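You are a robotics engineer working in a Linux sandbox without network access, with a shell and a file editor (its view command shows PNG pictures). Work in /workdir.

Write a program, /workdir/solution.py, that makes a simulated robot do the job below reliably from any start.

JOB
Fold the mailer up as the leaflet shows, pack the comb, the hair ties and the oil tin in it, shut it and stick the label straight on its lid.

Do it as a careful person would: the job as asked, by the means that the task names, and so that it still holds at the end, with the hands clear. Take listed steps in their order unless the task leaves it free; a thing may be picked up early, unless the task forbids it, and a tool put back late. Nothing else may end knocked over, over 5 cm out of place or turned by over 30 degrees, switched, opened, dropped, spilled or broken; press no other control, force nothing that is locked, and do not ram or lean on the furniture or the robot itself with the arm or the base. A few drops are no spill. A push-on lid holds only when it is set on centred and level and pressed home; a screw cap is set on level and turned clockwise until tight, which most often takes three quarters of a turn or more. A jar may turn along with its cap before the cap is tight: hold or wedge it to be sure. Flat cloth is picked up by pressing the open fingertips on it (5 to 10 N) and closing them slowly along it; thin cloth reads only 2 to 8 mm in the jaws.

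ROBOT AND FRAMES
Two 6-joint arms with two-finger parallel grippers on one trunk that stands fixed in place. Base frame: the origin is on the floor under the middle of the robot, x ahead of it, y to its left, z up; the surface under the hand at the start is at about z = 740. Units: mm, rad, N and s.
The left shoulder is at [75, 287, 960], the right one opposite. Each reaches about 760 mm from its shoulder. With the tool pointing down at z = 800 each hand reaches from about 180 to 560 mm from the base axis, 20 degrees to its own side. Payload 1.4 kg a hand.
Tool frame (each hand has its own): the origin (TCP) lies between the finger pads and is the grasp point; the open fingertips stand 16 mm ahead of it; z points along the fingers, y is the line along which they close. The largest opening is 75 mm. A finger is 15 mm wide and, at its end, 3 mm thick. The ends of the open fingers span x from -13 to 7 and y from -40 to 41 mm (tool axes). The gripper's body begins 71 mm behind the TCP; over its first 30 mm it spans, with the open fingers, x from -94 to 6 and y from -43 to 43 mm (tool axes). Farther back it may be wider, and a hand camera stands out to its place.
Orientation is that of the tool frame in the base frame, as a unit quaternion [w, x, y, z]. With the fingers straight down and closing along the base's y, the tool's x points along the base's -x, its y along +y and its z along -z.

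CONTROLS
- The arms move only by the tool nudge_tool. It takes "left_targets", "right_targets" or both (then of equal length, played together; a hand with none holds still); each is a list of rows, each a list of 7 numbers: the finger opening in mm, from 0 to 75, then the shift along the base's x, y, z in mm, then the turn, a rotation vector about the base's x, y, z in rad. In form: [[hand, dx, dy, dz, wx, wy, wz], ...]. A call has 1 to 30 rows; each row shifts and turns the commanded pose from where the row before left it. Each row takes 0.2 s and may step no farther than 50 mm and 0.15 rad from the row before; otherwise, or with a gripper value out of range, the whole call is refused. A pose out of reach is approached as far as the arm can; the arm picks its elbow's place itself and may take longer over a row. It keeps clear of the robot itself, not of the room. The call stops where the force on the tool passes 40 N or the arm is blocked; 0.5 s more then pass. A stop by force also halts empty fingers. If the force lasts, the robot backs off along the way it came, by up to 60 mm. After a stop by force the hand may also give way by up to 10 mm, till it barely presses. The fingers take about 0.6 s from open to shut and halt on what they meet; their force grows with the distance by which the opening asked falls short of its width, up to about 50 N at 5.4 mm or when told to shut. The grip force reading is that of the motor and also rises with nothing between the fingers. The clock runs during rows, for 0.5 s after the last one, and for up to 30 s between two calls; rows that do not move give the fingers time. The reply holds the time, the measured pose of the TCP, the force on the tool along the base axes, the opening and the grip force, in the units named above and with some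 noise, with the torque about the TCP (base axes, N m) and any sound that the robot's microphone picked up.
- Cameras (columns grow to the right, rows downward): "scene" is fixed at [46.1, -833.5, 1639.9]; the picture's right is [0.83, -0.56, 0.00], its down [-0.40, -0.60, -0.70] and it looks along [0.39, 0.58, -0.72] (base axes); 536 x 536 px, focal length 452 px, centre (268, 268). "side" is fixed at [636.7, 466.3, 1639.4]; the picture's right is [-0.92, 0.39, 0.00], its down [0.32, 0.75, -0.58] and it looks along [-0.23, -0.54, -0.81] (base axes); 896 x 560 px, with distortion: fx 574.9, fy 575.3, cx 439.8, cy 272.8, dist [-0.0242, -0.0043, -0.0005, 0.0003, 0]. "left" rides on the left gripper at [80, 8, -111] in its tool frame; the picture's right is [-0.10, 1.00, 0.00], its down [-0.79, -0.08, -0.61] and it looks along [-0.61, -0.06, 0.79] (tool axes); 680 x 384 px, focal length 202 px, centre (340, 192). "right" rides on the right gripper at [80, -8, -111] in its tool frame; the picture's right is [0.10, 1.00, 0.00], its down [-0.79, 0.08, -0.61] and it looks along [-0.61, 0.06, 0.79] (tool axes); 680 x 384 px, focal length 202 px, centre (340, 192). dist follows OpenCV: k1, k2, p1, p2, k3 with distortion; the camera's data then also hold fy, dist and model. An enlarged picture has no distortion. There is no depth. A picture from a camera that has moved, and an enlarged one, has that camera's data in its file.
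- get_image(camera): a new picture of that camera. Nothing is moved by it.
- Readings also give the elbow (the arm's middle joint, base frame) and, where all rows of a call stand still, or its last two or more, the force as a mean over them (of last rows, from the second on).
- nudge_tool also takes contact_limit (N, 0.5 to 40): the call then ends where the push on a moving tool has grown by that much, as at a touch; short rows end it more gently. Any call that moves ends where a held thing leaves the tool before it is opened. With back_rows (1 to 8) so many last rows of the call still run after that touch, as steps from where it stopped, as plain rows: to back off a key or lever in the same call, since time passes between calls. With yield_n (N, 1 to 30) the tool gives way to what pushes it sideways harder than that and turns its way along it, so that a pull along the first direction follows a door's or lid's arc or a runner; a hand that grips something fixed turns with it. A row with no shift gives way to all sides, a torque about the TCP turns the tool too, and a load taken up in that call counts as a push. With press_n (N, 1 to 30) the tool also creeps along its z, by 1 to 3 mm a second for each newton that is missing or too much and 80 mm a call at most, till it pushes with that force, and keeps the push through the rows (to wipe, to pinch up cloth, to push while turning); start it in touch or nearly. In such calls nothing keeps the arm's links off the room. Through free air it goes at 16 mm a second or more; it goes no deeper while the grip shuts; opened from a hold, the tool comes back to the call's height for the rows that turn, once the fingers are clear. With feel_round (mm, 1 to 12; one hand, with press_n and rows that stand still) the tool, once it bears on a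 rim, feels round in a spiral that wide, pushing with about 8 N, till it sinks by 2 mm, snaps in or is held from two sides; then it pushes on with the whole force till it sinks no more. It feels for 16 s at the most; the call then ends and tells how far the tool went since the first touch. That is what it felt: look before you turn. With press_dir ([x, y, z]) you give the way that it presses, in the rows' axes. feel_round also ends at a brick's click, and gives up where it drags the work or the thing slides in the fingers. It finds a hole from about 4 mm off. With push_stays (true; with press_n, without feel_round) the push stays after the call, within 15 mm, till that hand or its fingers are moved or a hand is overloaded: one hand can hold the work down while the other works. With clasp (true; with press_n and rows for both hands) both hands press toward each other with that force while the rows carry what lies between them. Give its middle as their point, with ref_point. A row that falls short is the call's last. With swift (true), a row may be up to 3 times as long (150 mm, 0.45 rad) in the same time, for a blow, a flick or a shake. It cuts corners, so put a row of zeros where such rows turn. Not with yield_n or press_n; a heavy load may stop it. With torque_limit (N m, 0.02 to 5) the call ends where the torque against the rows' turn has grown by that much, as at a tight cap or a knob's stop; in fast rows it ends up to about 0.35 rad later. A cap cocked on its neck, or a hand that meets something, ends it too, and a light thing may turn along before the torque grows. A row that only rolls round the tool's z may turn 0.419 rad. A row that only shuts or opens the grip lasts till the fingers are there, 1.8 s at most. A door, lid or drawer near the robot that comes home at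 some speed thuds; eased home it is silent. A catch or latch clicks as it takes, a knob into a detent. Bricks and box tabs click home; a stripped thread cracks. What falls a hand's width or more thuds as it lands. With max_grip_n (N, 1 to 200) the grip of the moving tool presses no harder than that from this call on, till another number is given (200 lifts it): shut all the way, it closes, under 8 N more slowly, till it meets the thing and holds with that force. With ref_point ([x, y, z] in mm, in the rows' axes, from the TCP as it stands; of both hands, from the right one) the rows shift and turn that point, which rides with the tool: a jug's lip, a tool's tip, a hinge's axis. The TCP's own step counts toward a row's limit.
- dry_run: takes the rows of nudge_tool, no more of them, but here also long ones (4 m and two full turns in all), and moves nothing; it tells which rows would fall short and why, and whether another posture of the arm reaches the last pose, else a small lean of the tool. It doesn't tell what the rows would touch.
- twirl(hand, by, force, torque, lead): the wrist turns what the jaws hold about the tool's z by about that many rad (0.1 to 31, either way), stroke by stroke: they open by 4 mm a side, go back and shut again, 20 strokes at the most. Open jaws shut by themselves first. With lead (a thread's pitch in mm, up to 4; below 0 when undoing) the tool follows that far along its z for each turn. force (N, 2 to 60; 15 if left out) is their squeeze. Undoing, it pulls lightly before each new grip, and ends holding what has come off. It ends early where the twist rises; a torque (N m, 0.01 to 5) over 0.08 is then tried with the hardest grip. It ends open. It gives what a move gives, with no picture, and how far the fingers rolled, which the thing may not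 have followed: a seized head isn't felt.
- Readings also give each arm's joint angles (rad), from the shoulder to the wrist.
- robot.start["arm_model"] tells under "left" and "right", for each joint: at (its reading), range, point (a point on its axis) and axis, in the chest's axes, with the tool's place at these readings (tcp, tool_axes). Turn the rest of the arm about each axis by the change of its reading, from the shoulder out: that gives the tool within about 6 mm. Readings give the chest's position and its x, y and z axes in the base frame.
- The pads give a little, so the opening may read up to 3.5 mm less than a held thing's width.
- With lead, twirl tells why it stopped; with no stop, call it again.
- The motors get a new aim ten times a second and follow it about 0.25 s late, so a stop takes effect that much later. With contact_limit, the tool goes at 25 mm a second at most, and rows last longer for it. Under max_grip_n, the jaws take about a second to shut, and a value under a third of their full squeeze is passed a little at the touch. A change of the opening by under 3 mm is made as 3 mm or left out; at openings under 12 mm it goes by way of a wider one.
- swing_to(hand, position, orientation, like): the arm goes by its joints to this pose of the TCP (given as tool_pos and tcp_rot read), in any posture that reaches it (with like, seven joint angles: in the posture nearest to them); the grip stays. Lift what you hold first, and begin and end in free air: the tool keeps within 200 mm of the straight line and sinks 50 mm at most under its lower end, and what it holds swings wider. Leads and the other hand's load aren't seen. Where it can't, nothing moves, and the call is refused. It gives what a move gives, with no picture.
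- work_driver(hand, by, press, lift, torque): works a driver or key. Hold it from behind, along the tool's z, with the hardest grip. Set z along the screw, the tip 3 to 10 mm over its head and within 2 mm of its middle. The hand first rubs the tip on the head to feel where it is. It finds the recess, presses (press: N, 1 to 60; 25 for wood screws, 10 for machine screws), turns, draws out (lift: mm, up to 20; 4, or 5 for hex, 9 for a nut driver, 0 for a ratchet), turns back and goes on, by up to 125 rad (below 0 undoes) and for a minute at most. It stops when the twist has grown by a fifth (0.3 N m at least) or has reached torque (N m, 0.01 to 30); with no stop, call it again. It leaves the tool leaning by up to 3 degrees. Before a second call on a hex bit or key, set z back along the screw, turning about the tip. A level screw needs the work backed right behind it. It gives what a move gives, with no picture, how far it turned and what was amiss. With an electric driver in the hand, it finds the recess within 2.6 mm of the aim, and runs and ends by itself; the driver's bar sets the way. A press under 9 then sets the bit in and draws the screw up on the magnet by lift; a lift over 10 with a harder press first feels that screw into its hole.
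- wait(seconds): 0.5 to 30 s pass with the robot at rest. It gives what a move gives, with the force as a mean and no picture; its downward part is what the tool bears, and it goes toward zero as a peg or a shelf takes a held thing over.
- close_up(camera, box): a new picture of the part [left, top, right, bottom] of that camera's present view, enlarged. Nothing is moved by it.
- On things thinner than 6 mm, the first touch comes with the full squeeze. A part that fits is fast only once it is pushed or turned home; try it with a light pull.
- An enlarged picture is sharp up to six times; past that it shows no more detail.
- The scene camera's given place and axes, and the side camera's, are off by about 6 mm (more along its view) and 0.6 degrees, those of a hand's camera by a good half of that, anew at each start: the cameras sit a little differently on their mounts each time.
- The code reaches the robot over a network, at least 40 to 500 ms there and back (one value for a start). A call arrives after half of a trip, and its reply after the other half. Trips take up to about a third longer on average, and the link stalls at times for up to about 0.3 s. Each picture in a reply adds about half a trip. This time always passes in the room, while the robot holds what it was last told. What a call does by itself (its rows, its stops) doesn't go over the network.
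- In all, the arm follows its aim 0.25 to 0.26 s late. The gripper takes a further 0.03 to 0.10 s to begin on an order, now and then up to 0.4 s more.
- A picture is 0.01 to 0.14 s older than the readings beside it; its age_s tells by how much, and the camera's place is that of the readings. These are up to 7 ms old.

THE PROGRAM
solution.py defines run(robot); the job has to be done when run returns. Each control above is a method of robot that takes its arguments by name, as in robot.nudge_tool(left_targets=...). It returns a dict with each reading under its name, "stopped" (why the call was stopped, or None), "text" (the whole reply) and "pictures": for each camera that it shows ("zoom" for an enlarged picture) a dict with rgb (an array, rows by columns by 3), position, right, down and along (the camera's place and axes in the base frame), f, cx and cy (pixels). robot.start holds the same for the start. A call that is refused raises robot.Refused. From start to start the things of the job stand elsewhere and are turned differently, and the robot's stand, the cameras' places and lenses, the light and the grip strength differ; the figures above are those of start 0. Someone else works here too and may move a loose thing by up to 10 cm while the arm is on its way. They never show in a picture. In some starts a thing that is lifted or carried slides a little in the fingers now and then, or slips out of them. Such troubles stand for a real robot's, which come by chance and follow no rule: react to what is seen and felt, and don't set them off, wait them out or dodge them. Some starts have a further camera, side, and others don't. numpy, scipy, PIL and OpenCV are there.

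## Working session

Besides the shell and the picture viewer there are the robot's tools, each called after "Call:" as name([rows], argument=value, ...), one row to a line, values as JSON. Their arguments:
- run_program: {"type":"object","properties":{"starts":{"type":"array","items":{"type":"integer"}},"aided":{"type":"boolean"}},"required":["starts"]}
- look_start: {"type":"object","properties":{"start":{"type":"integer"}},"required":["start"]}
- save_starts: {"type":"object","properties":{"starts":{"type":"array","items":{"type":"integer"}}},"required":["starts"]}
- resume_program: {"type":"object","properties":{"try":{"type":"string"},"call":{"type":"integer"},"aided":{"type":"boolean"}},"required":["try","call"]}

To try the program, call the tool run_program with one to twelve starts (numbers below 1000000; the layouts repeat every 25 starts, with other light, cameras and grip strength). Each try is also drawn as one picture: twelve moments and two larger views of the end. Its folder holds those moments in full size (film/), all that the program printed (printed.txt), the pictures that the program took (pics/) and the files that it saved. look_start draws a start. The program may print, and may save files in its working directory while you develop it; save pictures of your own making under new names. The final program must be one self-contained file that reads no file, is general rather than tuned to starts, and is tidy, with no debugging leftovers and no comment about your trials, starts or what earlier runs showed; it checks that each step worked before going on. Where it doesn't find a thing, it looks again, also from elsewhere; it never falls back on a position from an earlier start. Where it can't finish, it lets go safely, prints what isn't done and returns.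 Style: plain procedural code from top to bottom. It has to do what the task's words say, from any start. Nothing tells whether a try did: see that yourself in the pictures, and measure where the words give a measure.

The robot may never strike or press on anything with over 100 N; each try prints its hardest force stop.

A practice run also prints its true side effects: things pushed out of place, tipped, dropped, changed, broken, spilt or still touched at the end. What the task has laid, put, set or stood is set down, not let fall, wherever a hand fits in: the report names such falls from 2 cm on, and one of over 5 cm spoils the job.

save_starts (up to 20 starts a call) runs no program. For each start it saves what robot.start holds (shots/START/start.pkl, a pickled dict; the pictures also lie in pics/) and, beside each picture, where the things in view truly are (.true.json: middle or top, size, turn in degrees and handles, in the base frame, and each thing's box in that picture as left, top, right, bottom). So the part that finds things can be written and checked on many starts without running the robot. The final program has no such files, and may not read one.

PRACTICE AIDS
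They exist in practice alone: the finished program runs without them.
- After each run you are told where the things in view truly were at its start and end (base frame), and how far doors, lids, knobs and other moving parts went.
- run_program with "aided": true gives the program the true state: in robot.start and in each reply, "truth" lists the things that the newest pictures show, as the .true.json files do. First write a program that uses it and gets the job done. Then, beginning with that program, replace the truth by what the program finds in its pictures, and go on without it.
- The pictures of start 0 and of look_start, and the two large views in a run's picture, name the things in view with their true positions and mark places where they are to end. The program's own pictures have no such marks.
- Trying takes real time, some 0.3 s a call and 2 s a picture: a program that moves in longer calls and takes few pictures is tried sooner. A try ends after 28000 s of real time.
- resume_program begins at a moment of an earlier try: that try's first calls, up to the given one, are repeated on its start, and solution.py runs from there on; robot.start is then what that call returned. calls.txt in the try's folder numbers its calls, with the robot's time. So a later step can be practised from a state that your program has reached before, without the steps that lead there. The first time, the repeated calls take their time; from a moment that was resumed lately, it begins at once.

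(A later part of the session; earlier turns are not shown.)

```bash
cd /workdir && for s in 204 206 207; do python3 tools/log.py 080_start$s 'MARK the back wall' 'MARK the right ears' | grep -v "LOOK.*mv \[-\?[0-2] -\?[0-2] -\?[0-2]\] err \[-\?[0-2] -\?[0-2] -\?[0-2]\] $" | sed 's/ [lr]fe=-1[45]//g; s/ fw=8[789]//' | cut -c1-140; done
```

```text
== 080_start204
484/672 MARK the back wall cpu 26 16:10:54
492/686 wall r [58 -61 41] e [0 0 -1] F [1 -1 3] w 2.5 o [-1 -1 1] B [1 1 0]
494/690 dragged r [58 -61 42] e [0 -1 0] F [1 1 1] w 2.5 o [-1 -1 1] B [2 1 0]
499/692 tipped r [69 -60 52] e [3 0 -2] F [0 -3 0] w 2.5 o [-1 -1 1] B [4 1 0] row=3
501/698 round l [-117 192 41] e [2 -1 -1] F [-1 0 2] w 40.5 o [3 -1 -2] B [4 0 0] row=4
503/703 down l [-118 188 32] e [0 -2 0] F [-1 1 1] w 2.5 o [1 -3 -2] B [2 -3 0] fw=90 llw=22 lid=3
507/710 RESYNC 8.4
513/712 LOOK52 scrilesi r8 n582 s0.74 b0.9 mv [3 -4 0] err [-2 -1 0] 
515/717 anchor r [-55 17 -2] e [3 -4 -5] F [0 -1 20] w 0.0 o [2 -2 -1] B [1 1 0] bw=6 llw=22
521/730 raised l [-122 55 135] e [-2 0 -1] F [-4 3 5] w 2.7 o [2 -4 -4] B [0 2 0] bw=90 lid=2
524/737 let go l [-178 141 109] e [2 3 -1] F [0 0 -1] w 29.5 o [2 -4 -4] B [0 2 0] bw=45 llw=7
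530/740 LOOK54 scrilesi r8 n639 s0.78 b0.9 mv [-1 0 0] err [-2 -1 0] back 46(0)/44
537/750 anchor r [199 -10 -3] e [0 -2 -6] F [-1 0 27] w 58.3 o [1 3 -1] B [1 2 0] llw=7
543/759 under l [-49 106 29] e [1 2 -3] F [-1 -3 1] w 0.0 o [0 -2 -6] B [1 1 0] bw=48 llw=9
544/766 pushed l [0 42 26] e [-10 23 -16] F [0 8 -1] w 0.0 o [0 -4 -6] B [1 -17 4] bw=98 row=2
545/767 press l [-6 41 14] e [-16 25 -25] F [-1 4 3] w 0.0 o [0 -4 -6] B [0 -17 4] bw=101
547/770 press 14 l [-11 42 7] e [-21 26 -32] F [-1 4 4] w 0.0 o [0 -4 -6] B [1 -17 4] bw=101 lid=2
549/784 held l [-11 34 9] e [-21 21 -26] F [-3 4 0] w 0.0 o [0 -7 -7] B [0 -26 7] bw=99 lid=2
554/794 done l [-150 141 181] e [0 1 1] F [0 0 -1] w 0.0 o [3 3 1] B [0 -26 7] llw=9
558/794 LOOK57 scrilesi r8 n621 s0.76 b0.9 mv [1 -27 7] err [0 -1 0] back 53(0) backE- -12(3)/0
566/808 wall r [58 -60 40] e [0 1 -2] F [1 -2 4] w 2.5 o [3 1 0] B [1 1 -1] bw=52 llw=9
568/812 dragged r [57 -58 43] e [-1 2 2] F [1 1 1] w 2.5 o [3 1 1] B [0 3 0] bw=50 fw=86 llw=9
578/826 anchor r [197 -9 -3] e [-2 -1 -6] F [-1 -2 28] w 57.4 o [3 0 0] B [1 1 -1] bw=50 fw=86 llw=9
584/835 under l [-50 104 31] e [0 0 -1] F [-1 -2 2] w 0.0 o [-3 -2 -7] B [1 1 0] bw=50 llw=9
585/841 pushed l [3 20 40] e [-7 1 -2] F [0 6 5] w 0.0 o [-3 -2 -7] B [1 1 0] bw=138 fw=86 lbe=-3 rbe=-3
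586/843 press l [1 18 34] e [-9 2 -5] F [0 3 12] w 0.0 o [-3 -1 -6] B [1 1 0] bw=142 fw=86 lbe=-11 rbe=-11
593/851 press 18 l [0 16 28] e [-10 0 -11] F [2 1 13] w 0.0 o [-3 -1 -6] B [1 1 0] bw=148 fw=86 lbe=-28 rbe=-28
595/865 held l [2 16 31] e [-8 3 -4] F [-3 2 8] w 0.0 o [-3 -1 -6] B [1 1 0] bw=147 fw=86 lbe=-28 rbe=-28
600/876 done l [-150 141 183] e [0 1 3] F [1 0 -2] w 0.0 o [1 5 2] B [1 1 0] lbe=-13 llw=9 rbe=-13
604/876 LOOK61 scrilesi r8 n676 s0.80 b0.9 mv [1 0 0] err [0 -1 0] back 87(0)
608/876 LOOK62 scrilesi r8 n682 s0.81 b0.9 mv [0 0 0] err [0 -1 0] frontE+ -14(0)/-14 backE+ -12(1)/-13 frontE- -16(1) backE- -14(1)/-13
== 080_start206
453/683 MARK the back wall cpu 22 16:10:49
461/699 wall r [58 -62 41] e [0 -1 -1] F [1 0 3] w 2.5 o [-3 -1 1] B [0 0 -1]
463/703 dragged r [58 -61 42] e [0 -1 0] F [0 0 1] w 2.5 o [-3 -1 1] B [0 1 -1]
468/706 tipped r [71 -60 51] e [5 0 -4] F [-1 -1 -2] w 2.5 o [-3 -2 2] B [6 2 0] row=3
470/712 round l [-120 193 42] e [-1 0 0] F [-2 1 0] w 39.4 o [4 0 -2] B [6 1 0] row=4
472/717 down l [-120 186 32] e [-2 -4 -1] F [-1 1 1] w 2.4 o [2 -4 0] B [3 -2 0] llw=22 lid=3
480/724 LOOK51 scrilesi r8 n877 s0.88 b1.0 mv [4 -3 0] err [-1 0 0] 
482/730 anchor r [-52 15 -1] e [6 -6 -4] F [2 -4 23] w 0.0 o [-1 -3 0] B [1 0 0] bw=4 llw=22 lid=3
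488/744 raised l [-129 58 133] e [-9 2 -3] F [-8 4 5] w 2.9 o [6 -4 -3] B [0 1 0] bw=86 llw=3 lid=5
491/751 let go l [-180 139 110] e [-1 1 -1] F [2 -1 -1] w 29.5 o [5 -4 -4] B [0 1 0] bw=43 llw=8
497/755 LOOK53 scrilesi r8 n856 s0.91 b1.0 mv [0 0 0] err [0 -1 0] back 43(0)/42
504/766 anchor r [199 -11 -1] e [0 -3 -4] F [1 -1 28] w 58.0 o [-1 2 1] B [0 0 0] llw=8
510/776 under l [-52 106 30] e [-2 2 -2] F [0 -3 1] w 0.0 o [0 -3 -4] B [0 1 0] bw=47 llw=10
511/783 pushed l [-1 50 34] e [-11 31 -8] F [-4 11 3] w 0.0 o [0 -4 -4] B [3 -9 2] bw=91 row=2 rwt=9
512/784 press l [-10 48 19] e [-20 32 -20] F [-5 8 5] w 0.0 o [1 -4 -4] B [3 -10 2] bw=96 row=2 rwt=9
514/787 press 14 l [-16 48 12] e [-26 32 -27] F [-5 7 5] w 0.0 o [1 -4 -4] B [3 -10 2] bw=98 low=2 lid=-2 row=3 rwt=8
516/801 held l [-15 47 13] e [-25 34 -22] F [-8 9 3] w 0.0 o [0 -4 -4] B [3 -10 3] bw=98 lid=-3 rbe=-3 row=3 rwt=8
521/812 done l [-150 141 183] e [0 1 3] F [-1 0 0] w 0.0 o [2 3 2] B [0 -7 1] llw=6
525/812 LOOK56 scrilesi r8 n721 s0.84 b1.0 mv [0 -7 2] err [0 0 0] back 49(1) backE+ -12(2)/1 backE- -12(3)/1
530/816 LOOK57 scrilesi r8 n768 s0.88 b1.0 mv [0 0 0] err [0 -1 0] backE+ -12(2)/1
532/822 anchor r [198 -10 -1] e [-1 -2 -4] F [1 -3 28] w 58.0 o [1 2 4] B [0 1 0] llw=6
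536/822 LOOK58 scrilesi r8 n604 s0.88 b1.0 mv [0 0 0] err [0 -1 0] backE+ -12(2)/1
538/832 under l [-51 105 31] e [-1 1 -1] F [-2 -3 1] w 0.0 o [-2 -3 -5] B [0 1 0] bw=49 llw=6
539/838 pushed l [2 21 40] e [-8 2 -2] F [-1 3 3] w 0.0 o [-1 -2 -4] B [0 0 0] bw=137 lbe=-2 rbe=-2
540/840 press l [1 19 35] e [-9 3 -4] F [-2 2 11] w 0.0 o [-1 -2 -4] B [0 0 0] bw=141 lbe=-9 rbe=-9
546/848 press 17 l [-1 16 28] e [-11 0 -11] F [1 0 15] w 0.0 o [-1 -2 -4] B [0 0 0] bw=148 lbe=-27 rbe=-27
548/862 held l [1 15 29] e [-9 3 -6] F [-3 3 10] w 0.0 o [-1 -2 -4] B [0 0 1] bw=148 lbe=-29 rbe=-29
553/873 done l [-150 141 183] e [0 1 3] F [1 0 -2] w 0.0 o [1 4 1] B [0 0 1] lbe=-14 llw=8 rbe=-14
557/873 LOOK59 scrilesi r8 n813 s0.90 b1.0 mv [0 0 0] err [0 0 -1] back 88(0)
561/873 LOOK60 scrilesi r8 n808 s0.89 b1.0 mv [0 0 0] err [0 0 -1] frontE+ -14(0)/-14 backE+ -13(1)/-14 frontE- -14(1) backE- -13(0)/-14
== 080_start207
318/520 MARK the back wall cpu 17 16:07:34
326/538 wall r [57 -62 41] e [-1 -1 -1] F [1 1 4] w 2.6 o [-2 -3 1] B [-1 -1 0]
328/542 dragged r [59 -63 42] e [1 -2 0] F [1 -1 2] w 2.6 o [-3 -3 1] B [2 -1 -1]
332/542 LOOK29 scrilesi r8 n776 s0.92 b0.8 mv [3 -1 -1] err [1 0 0] 
333/545 tipped r [68 -61 55] e [5 -1 1] F [0 0 -2] w 2.6 o [-3 -3 1] B [3 0 0] row=3
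335/552 round l [-117 191 41] e [2 -2 -1] F [0 0 1] w 40.5 o [4 -1 2] B [1 -1 1] row=3
337/557 down l [-117 187 31] e [1 -3 -1] F [-2 1 2] w 2.6 o [3 -5 -1] B [0 -3 0] bw=2 fw=90 llw=22 lid=3
345/566 LOOK30 scrilesi r8 n759 s0.84 b0.9 mv [2 -3 0] err [0 0 -1] 
347/572 anchor r [-59 14 -2] e [-1 -7 -5] F [1 -2 21] w 0.0 o [2 -4 -2] B [-1 1 0] bw=6 llw=22
353/586 raised l [-121 53 134] e [-1 -3 -1] F [-2 4 2] w 2.7 o [0 -7 -6] B [-1 0 1] bw=90 lid=2
356/594 let go l [-180 137 108] e [0 -1 -3] F [2 -2 2] w 29.6 o [0 -7 -6] B [-1 0 1] bw=45 llw=7
362/597 LOOK32 scrilesi r8 n789 s0.88 b0.9 mv [0 0 0] err [1 0 0] back 45(0)/45
369/610 anchor r [197 -11 -6] e [-2 -3 -9] F [1 1 27] w 57.5 o [-1 0 -2] B [-1 0 0] llw=7
375/620 under l [-51 102 30] e [-1 -2 -2] F [0 -3 0] w 0.0 o [-2 -3 -8] B [-1 0 0] bw=48 llw=8
376/627 pushed l [3 45 29] e [-7 27 -12] F [-2 11 2] w 0.0 o [-2 -5 -9] B [1 -13 3] bw=91 row=2 rwt=8
377/629 press l [-3 44 17] e [-13 29 -22] F [-3 7 4] w 0.0 o [-2 -5 -9] B [0 -14 3] bw=97 row=2 rwt=7
379/631 press 14 l [-7 44 10] e [-17 29 -29] F [-1 7 4] w 0.0 o [-2 -6 -8] B [0 -14 3] bw=98 row=2 rwt=6
381/646 held l [-6 43 14] e [-16 31 -21] F [-5 9 2] w 0.0 o [-2 -6 -8] B [0 -14 3] bw=98 rbe=-2 row=2 rwt=7
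386/657 done l [-150 138 185] e [0 -2 5] F [0 0 -1] w 0.0 o [2 6 2] B [-2 -10 2] llw=14
390/657 LOOK35 scrilesi r8 n729 s0.78 b0.9 mv [-1 -10 3] err [1 0 0] back 49(0) backE+ -11(2)/0 backE- -12(2)/0
395/661 LOOK36 scrilesi r8 n752 s0.80 b0.8 mv [0 0 0] err [1 0 0] backE+ -12(1)/0 backE- -11(1)/0
397/668 anchor r [197 -12 -6] e [-2 -4 -9] F [2 2 26] w 57.3 o [0 -1 5] B [-1 0 0] llw=14
401/668 LOOK37 scrilesi r8 n646 s0.80 b0.8 mv [0 0 0] err [1 0 0] backE+ -12(1)/0
403/678 under l [-52 101 29] e [-2 -3 -3] F [-2 -3 3] w 0.0 o [-1 -4 -9] B [-1 0 0] bw=49 llw=14
404/685 pushed l [2 18 41] e [-8 0 -1] F [-1 4 5] w 0.0 o [-1 -4 -9] B [-1 0 0] bw=138 lbe=-3 rbe=-3
405/686 press l [0 16 36] e [-10 0 -3] F [-2 4 11] w 0.0 o [-1 -4 -9] B [-1 0 0] bw=142 lbe=-11 rbe=-11
412/696 press 18 l [-2 13 29] e [-12 -2 -10] F [0 2 13] w 0.0 o [-1 -4 -9] B [-1 0 0] bw=148 lbe=-28 rbe=-28
414/711 held l [1 12 31] e [-9 0 -4] F [-2 2 8] w 0.0 o [-1 -4 -9] B [-1 0 0] bw=148 lbe=-29 rbe=-29
419/722 done l [-150 139 184] e [0 -1 4] F [0 -1 -2] w 0.0 o [4 4 3] B [-1 0 0] lbe=-14 llw=14 rbe=-14
423/722 LOOK38 scrilesi r8 n916 s0.87 b0.8 mv [0 0 0] err [1 0 0] back 88(0)
427/722 LOOK39 scrilesi r8 n923 s0.87 b0.8 mv [0 0 0] err [1 -1 0] frontE+ -14(0)/-14 backE+ -14(0)/-14 frontE- -15(1) backE- -13(0)/-14
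```

```bash
cd /workdir && cat tools/mk.sh && wc dev/*.py && cat dev/mot.py
```

```text
cd /workdir; cat dev/kin.py dev/box.py dev/mot.py dev/vis.py dev/cal.py dev/goods.py dev/see.py dev/j1.py dev/j2.py dev/j3.py dev/j4.py dev/dbg.py dev/main.py dev/exp.py > solution.py; python3 -m py_compile solution.py
   55   178  3130 dev/box.py
   22    81  1472 dev/cal.py
    2    54   412 dev/cal22.py
   57   331  5084 dev/dbg.py
    1     0     1 dev/exp.py
   39   203  2899 dev/goods.py
  115   699  8409 dev/j1.py
  219  1016 16372 dev/j2.py
   86   379  6082 dev/j3.py
   52   313  3936 dev/j4.py
   51   166  2379 dev/kin.py
   18    89  1189 dev/main.py
  229   995 13755 dev/mot.py
  112   624  7353 dev/see.py
  151   591 11489 dev/vis.py
 1209  5719 83962 total
HANDS=('left','right')
SIDE={'left':-1,'right':1}
OTHER={'left':'right','right':'left'}
TABLE=740.
TIP=A(0,0,16)
BIAS=np.radians([0.1,-0.1,-0.25,0.05,0.08,0.08])
PLAY=np.radians([0.14,0.07,0.05,0.05,0.12,0.05])
STIFF=A(80,80,80,10,10,10)*1000
ARM={}; S={}
def band(a,q):
    """Joint friction, as the angle by which each joint trails its command."""
    M,P,X=fk(a,q,True)
    mass=[(1,(P[1]+P[2])/2,1.5),(2,(P[2]+P[3])/2,1.0),(3,(P[3]+P[4])/2,0.45),(4,P[5],0.4),(5,(M@[-35,0,-100,1])[:3],0.7)]
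    load=A([abs(sum(m*(X[j,1]*(p-P[j])[0]-X[j,0]*(p-P[j])[1]) for k,p,m in mass if k>=j)) for j in range(6)])*0.00981
    return np.radians(A(0.3,0.3,0.35,0.72,0.55,0.55)+A(0,0.11,0.11,0.22,0.1,0)*load)
def setup(robot):
    first={name:lens(p,cam_T(p)) for name,p in robot.start['pictures'].items()}
    S.update(robot=robot,r=robot.start,clicks=0,B=None,bends={},blocks=[],goods={},lenses=first,fixes={},slack={})
    for h in HANDS:
        a=ARM[h]=make_arm(robot.start,h); G=pose(robot.start,h)
        a.update(cmd=G,q=a['at'].copy(),qd=a['at'].copy(),lead=np.zeros(6),extra=np.zeros(6),w=75.,sent=75.,push=np.zeros(3),pivot=TIP,lost=False,cal=np.zeros(18),load=[])
        a['cam']=np.linalg.inv(G)@cam_T(robot.start['pictures'][h])
def true_fk(h,q,cal=None):
    a=ARM[h]; c=a['cal'] if cal is None else cal; R=rot(np.radians(c[9:12])); o=a['pt'][0]
    return T(R,o-R@o+c[6:9])@fk(a,q+np.radians(c[:6]))
def true_ik(h,G,q):
    a=ARM[h]; c=a['cal']; R=rot(np.radians(c[9:12])); o=a['pt'][0]; dq=np.radians(c[:6])
    q,e=ik(a,np.linalg.inv(T(R,o-R@o+c[6:9]))@G,q+dq,dq)
    return q-dq,e
def mount(h,cal=None):
    c=ARM[h]['cal'] if cal is None else cal
    return ARM[h]['cam']@T(rot(np.radians(c[15:18])),c[12:15])
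def here(h): return true_fk(h,ARM[h]['q'])
def aim(h): return true_fk(h,ARM[h]['qd'])
def pt(M,p): return np.asarray(p,float)@M[:3,:3].T+M[:3,3]
def mix(Ma,Mb,t,pivot=TIP):
    R=rot(rvec(Mb[:3,:3]@Ma[:3,:3].T)*t)@Ma[:3,:3]
    return T(R,pt(Ma,pivot)*(1-t)+pt(Mb,pivot)*t-R@pivot)
def gap(Ma,Mb): return np.linalg.norm(Ma[:3,3]-Mb[:3,3]),np.linalg.norm(rvec(Mb[:3,:3]@Ma[:3,:3].T))
def take(r):
    S['r']=r
    for h in HANDS: ARM[h]['q']=A(r[h+'_joint angles'])[J]
    S['clicks']+=sum(line.count('click') for line in r['text'].splitlines() if line.startswith('heard'))
    note(r)
def hold(seconds): take(S['robot'].wait(seconds=seconds))
def width(h): return S['r'][h+'_width']
def insist(holds,trouble):
    if not holds: raise RuntimeError(trouble)
def state(h): a=ARM[h]; return a['qd'],a['w'],a['push'],a['pivot']
def rows_to(states):
    """Rows that take the hands to these states (joints, opening, push, its point), allowing for friction and load."""
    steps={}
    for h,(q,w,push,pivot) in states.items():
        a=ARM[h]; b=band(a,q)
        a['extra']*=np.exp(-np.abs(q-a['qd'])/0.03)
        a.update(lead=np.clip(a['lead']+8*(q-a['qd'])/b,-1,1),qd=q,push=push,pivot=pivot)
        if abs(w-a['sent'])>=3 or w==a['w']: a['sent']=w
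        M,P,X=fk(a,q,True); give=np.cross(X,pt(M,pivot)-P)@push/STIFF
        G=fk(a,np.clip(q+a['lead']*b+BIAS+a['extra']+give,a['lo']+0.012,a['hi']-0.012))
        steps[h]=np.r_[G[:3,3]-a['cmd'][:3,3],rvec(G[:3,:3]@a['cmd'][:3,:3].T)]; a.update(cmd=G,w=w)
    k=int(max(max(np.linalg.norm(s[:3])/49,np.linalg.norm(s[3:])/0.147) for s in steps.values()))+1
    return [{h:[float(ARM[h]['sent']),*map(float,s/k)] for h,s in steps.items()}]*k
def play(tracks,rest=2,**limits):
    """Plays the hands' tracks of states. After a jolt has stopped them, it takes them up again, twice at most."""
    count=max(map(len,tracks.values()))+rest; i=jolts=0; rows=[]
    while i<count or rows:
        while i<count and len(rows)<30:
            rows+=[(i,row) for row in rows_to({h:t[min(i,len(t)-1)] for h,t in tracks.items()})]; i+=1
        sent,rows=rows[:30],rows[30:]
        r=S['robot'].nudge_tool(**{h+'_targets':[row[h] for _,row in sent] for h in tracks},**limits); take(r)
        short=re.search(r'out of reach[^\n]*?row (\d+)',r['text'])
        if not r['stopped'] and not short: continue
        found=short or re.search(r'row (\d+)',r['stopped']); k=min(int(found[1]),len(sent)) if found else len(sent)
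        idle={h:[state(h)] for h in HANDS if h not in tracks}
        for h in HANDS if r['stopped'] else tracks:
            a=ARM[h]; G=pose(r,h)
            if not r['stopped']:
                G=a['cmd'].copy(); a['lost']=True
                for _,row in reversed(sent[k:]+rows): G=T(rot(row[h][4:]).T@G[:3,:3],G[:3,3]-row[h][1:4])
            a.update(cmd=G,qd=a['q'].copy(),lead=np.zeros(6),extra=np.zeros(6),push=np.zeros(3))
        jolts+=1
        if jolts>2 or 'contact_limit' in limits: return False
        i=sent[k-1][0]; rows=[]
        if r['stopped']: tracks={**tracks,**idle}
        else: i=min(i+1,count-1)
        for t in (0.25,0.5,0.75) if r['stopped'] else ():
            now={h:v[min(i,len(v)-1)] for h,v in tracks.items()}
            rows+=[(i,row) for row in rows_to({h:(ARM[h]['q']+(q-ARM[h]['q'])*t,w,push*t,pivot) for h,(q,w,push,pivot) in now.items()})]
    return True
def way(G,w=None,push=(0,0,0),pivot=TIP):
    """A waypoint: tool pose, opening, force to bear with, and the tool point that travels straight."""
    return dict(G=G,w=w,push=A(push),pivot=A(pivot))
def move(speed=30,rest=2,limits={},**paths):
    """Moves the hands through their waypoints, at so many mm a row."""
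    paths={h:[way(aim(h),ARM[h]['w'],ARM[h]['push'])]+(p if isinstance(p,list) else [p]) for h,p in paths.items()}
    tracks={h:[] for h in paths}; count=max(map(len,paths.values()))
    for p in paths.values(): p+=[p[-1]]*(count-len(p))
    for i in range(count-1):
        n=1
        for p in paths.values():
            a,b=p[i],p[i+1]; b=p[i+1]=dict(b,w=a['w'] if b['w'] is None else b['w'])
            far=np.linalg.norm(pt(a['G'],b['pivot'])-pt(b['G'],b['pivot']))
            n=max(n,int(np.ceil(max(far/speed,gap(a['G'],b['G'])[1]/min(0.12,speed*0.008),np.linalg.norm(a['push']-b['push'])/4))))
        for h,p in paths.items():
            a,b=p[i],p[i+1]
            for t in np.arange(1,n+1)/n:
                q,e=true_ik(h,mix(a['G'],b['G'],t,b['pivot']),tracks[h][-1][0] if tracks[h] else ARM[h]['qd'])
                tracks[h].append((q,a['w']+(b['w']-a['w'])*t,a['push']+(b['push']-a['push'])*t,b['pivot']))
            if e>2: say('IK short',h,e,b['G'][:3,3],np.degrees(q)) #dbg
            insist(e<20,f'the {h} hand cannot reach its work')
    return play(tracks,rest,**limits)
def solve(h,G):
    """Joint angles for a pose, elbow up, and what is left of the miss."""
    best=None
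    for seed in [ARM[h]['qd']]+[A(0.7,0.7,1.3,0.8,1.57,roll) for roll in (0.7,-1.5,1.9)]:
        q,e=true_ik(h,G,seed)
        if best is None or e<best[1]: best=q,e
        if e<1: break
    return best
def resync(h):
    """After a row has fallen short, puts the commanded pose back where it is reckoned to be."""
    a=ARM[h]
    if not a['lost']: return
    G=fk(a,a['q']); x,y,z,w=Rot.from_matrix(G[:3,:3]).as_quat()
    try: take(S['robot'].swing_to(hand=h,position=G[:3,3].tolist(),orientation=[w,x,y,z],like=list(S['r'][h+'_joint angles'])))
    except S['robot'].Refused: return
    a.update(cmd=G,qd=a['q'].copy(),lead=np.zeros(6),extra=np.zeros(6),lost=False)
def spheres(h,Q,w):
    """Balls (middle, radius) that cover hand and arm, for each row of joint angles."""
    M,P,X=fk(ARM[h],Q+np.radians(ARM[h]['cal'][:6]),True)
    parts=[(x,s*y,z,r) for s in (1,-1) for x,y,z,r in ((0,w/2,13,5),(-6,w/2+2,-2,11),(-16,w/2+4,-24,21),(-20,20,-66,28),(-68,20,-66,28))]
    parts=A(parts+[(-44,0,z,32) for z in (-105,-135,-165)]+[(20,0,-115,8),(50,0,-115,8),(82,-8*SIDE[h],-116,22)]+ARM[h]['load'])
    C=np.einsum('nij,kj->kni',M[:,:3,:3],parts[:,:3])+M[:,:3,3]
    motor=X[4]*np.sign(((P[4]-C[12])*X[4]).sum(-1,keepdims=True))
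    links=[C[12]+motor*45,C[12]+motor*62]+[P[2]+(P[3]-P[2])*k for k in np.linspace(0,1,7)]
    return np.concatenate([C,A(links)]).transpose(1,0,2),np.r_[parts[:,3],[34]*len(links)]
def arm_balls():
    """Balls (x, y, z, radius) that roughly fill both arms as they stand."""
    balls=[]
    for h in HANDS:
        q=ARM[h]['q']; middles,radii=spheres(h,q[None],ARM[h]['w']); P=fk(ARM[h],q,True)[1]
        balls+=[*np.c_[middles[0],radii*0.9],*((*p,34) for p in np.linspace(P[1],P[2],8))]
    return balls
PLATFORM=np.eye(4),(-500,-900,0),(157,900,845)
def distance(C,blocks):
    """How far points are from these blocks (frame, low corner, high corner)."""
    local=[((C-M[:3,3])@M[:3,:3],lo,hi) for M,lo,hi in blocks]
    return np.min([np.linalg.norm(L-np.clip(L,lo,hi),axis=-1) for L,lo,hi in local],0)
def room(h,Q,w):
    """How far the arm stays from the mailer, the table, the robot and the feeder, for each row of joint angles."""
    C,r=spheres(h,Q,w); o=OTHER[h]; D,s=spheres(o,ARM[o]['q'][None],ARM[o]['w'])
    card=[] if S['B'] is None else [(M,(*p[3].min(0),0),(*p[3].max(0),3)) for M,p in zip(panel_frames(S['B'],S['bends']),PANELS.values())]
    d=np.min([distance(C,[PLATFORM])-18,distance(C,[PLATFORM]+card+S['blocks']),C[...,2]-TABLE-15],0)
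    return (np.minimum(d,(np.linalg.norm(C[:,:,None]-D[0],axis=-1)-s).min(-1)-10)-r).min(1)
def reachable(h,*waypoints):
    """Whether the arm gets to these waypoints with its joints off their stops, clear of the platform and the feeder."""
    a=ARM[h]
    for wp in waypoints:
        outward=unit((wp['G'][:3,3]-a['pt'][0])*(1,1,0)); q,e=solve(h,wp['G'])
        if e>1 or np.minimum(q-a['lo'],a['hi']-q).min()<0.07 or true_ik(h,T(None,outward*12)@wp['G'],q)[1]>1: return False
        C,r=spheres(h,q[None],wp['w'] or 0)
        if (np.minimum(distance(C,[PLATFORM])-18,distance(C,[PLATFORM]+S['blocks']))-r)[0,10:].min()<10: return False
    return True
def joint_line(points):
    steps=[int(np.ceil((np.abs(b-a)/A(.08,.08,.1,.13,.13,.14)).max()))+1 for a,b in zip(points,points[1:])]
    return np.vstack([np.linspace(a,b,n+1)[1:] for a,b,n in zip(points,points[1:],steps)])
def route(h,q1,w):
    """Joint angles that lead to q1 round all that stands in the way."""
    a=ARM[h]; q0=a['qd']; ends=room(h,A([q0,q1]),w); luck=np.random.default_rng(0)
    def cost(via):
        Q=joint_line([q0,*via,q1]); gone=np.cumsum(np.abs(np.diff(np.vstack([q0,Q]),axis=0))@A(1,1,1,.6,.6,.3))
        wanted=np.minimum(np.minimum(ends[0]+45*gone,ends[1]+45*(gone[-1]-gone))-3,30)
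        return np.maximum(wanted-room(h,Q,w),0).max(),gone[-1]
    via=np.linspace(q0,q1,4)[1:3]; best=cost(via)
    for i in range(700 if best[0] else 0):
        trial=np.clip(via+luck.normal(size=(2,6))*luck.choice([.04,.12,.3])*(luck.random((2,6))<.5),a['lo']+.12,a['hi']-.12); c=cost(trial)
        if c[0]+3*c[1]<best[0]+3*best[1]: via,best=trial,c
        if i>300 and best[0]<1: break
    if i_dbg(best): say('route',h,A(best),ends) #dbg
    return joint_line([q0,*via,q1])
def i_dbg(b): return b[0]>3 #dbg
def swing(rest=1,**goals):
    """Takes each hand in turn to a waypoint in free air."""
    for h,goal in goals.items():
        resync(h); q,e=solve(h,goal['G']); a=ARM[h]; w=a['w'] if goal['w'] is None else goal['w']
        if e>2: say('IK short',h,e,goal['G'][:3,3],np.degrees(q)) #dbg
        insist(e<20,f'the {h} hand cannot reach its work')
        if np.abs(q-a['q']).max()<0.03 and abs(w-a['w'])<3: continue
        play({h:[(q,w,np.zeros(3),TIP) for q in route(h,q,max(w,a['w']))]},rest)
        a['lost']|=bool(gap(here(h),aim(h))[0]>8)
        if a['lost']:
            say('RESYNC',gap(here(h),aim(h))[0]) #dbg
            resync(h); move(**{h:goal})
def grip(h,w,force=200,rest=4):
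    a=ARM[h]; play({h:[(a['qd'],w,a['push'],a['pivot'])]},rest,max_grip_n=force)
    return width(h)
def trim(*hands,tol=1.2,tries=3):
    """Works off what friction has left between the hands and their aims."""
    for _ in range(tries):
        off=[h for h in hands if gap(here(h),aim(h))[0]>tol]
        if not off: return
        for h in off:
            a=ARM[h]; e=a['qd']-a['q']; big=np.abs(e)>np.radians([0.08,0.1,0.1,0.2,0.25,0.4])
            a['extra']=np.where(big,np.where(e*a['lead']>0,a['extra']+0.8*e,0),a['extra']); a['lead']=np.where(big,np.sign(e),a['lead'])
        play({h:[state(h)] for h in off},2)
def tool(z,x):
    z=unit(z); x=unit(A(x)-z*(z@A(x))); return A([x,np.cross(z,x),z]).T
def lean(azimuth,tilt):
    """The direction that points to this azimuth, so many degrees off straight down."""
    a,t=np.radians([azimuth,tilt]); return A(np.cos(a)*np.sin(t),np.sin(a)*np.sin(t),-np.cos(t))
def toward(azimuth): return lean(azimuth,90)
def hand(F,p,z,x,w=0,finger=None,push=(0,0,0)):
    """A waypoint in frame F, which may be mirrored: fingertips at p, pointing along z, camera toward x.
    With finger, the fingertip that lies toward that direction goes to p."""
    R=tool(F[:3,:3]@A(z),F[:3,:3]@A(x)); pivot=TIP
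    if finger is not None: pivot=A(0,np.sign(R[:,1]@F[:3,:3]@A(finger))*w/2,16)
    return way(T(R,pt(F,p)-R@pivot),w,F[:3,:3]@A(push),pivot)
def shifted(wp,by,**changes): return dict(wp,G=T(None,by)@wp['G'],**{'push':np.zeros(3),**changes})
def rise(by,speed,*hands): move(speed,0,**{h:way(T(None,(0,0,by))@aim(h)) for h in hands})
def lift_off(*hands,by=70): rise(4,8,*hands); rise(by,20,*hands)
WORLD=T(None,(0,0,TABLE))
def mirror(B,s): return B@np.diag([s,1,1,1.])
def station(x,y,yaw): return T(Rz(yaw),(x,y,TABLE))
def between(B0,B1,t): return mix(B0,B1,np.clip(t,0,1),np.zeros(3))
def offset(F0,F1):
    """How far apart two frames on the table are, in mm and degrees."""
    return np.linalg.norm(F1[:2,3]-F0[:2,3]),abs(heading(F0[:3,:3].T@F1[:3,0]))
REST={'left':way(T(Rz(-20)@DOWN,(300,330,960))),'right':way(T(Rz(20)@DOWN,(280,-300,960)))}
def withdraw(*hands): swing(**{h:REST[h] for h in hands})
```

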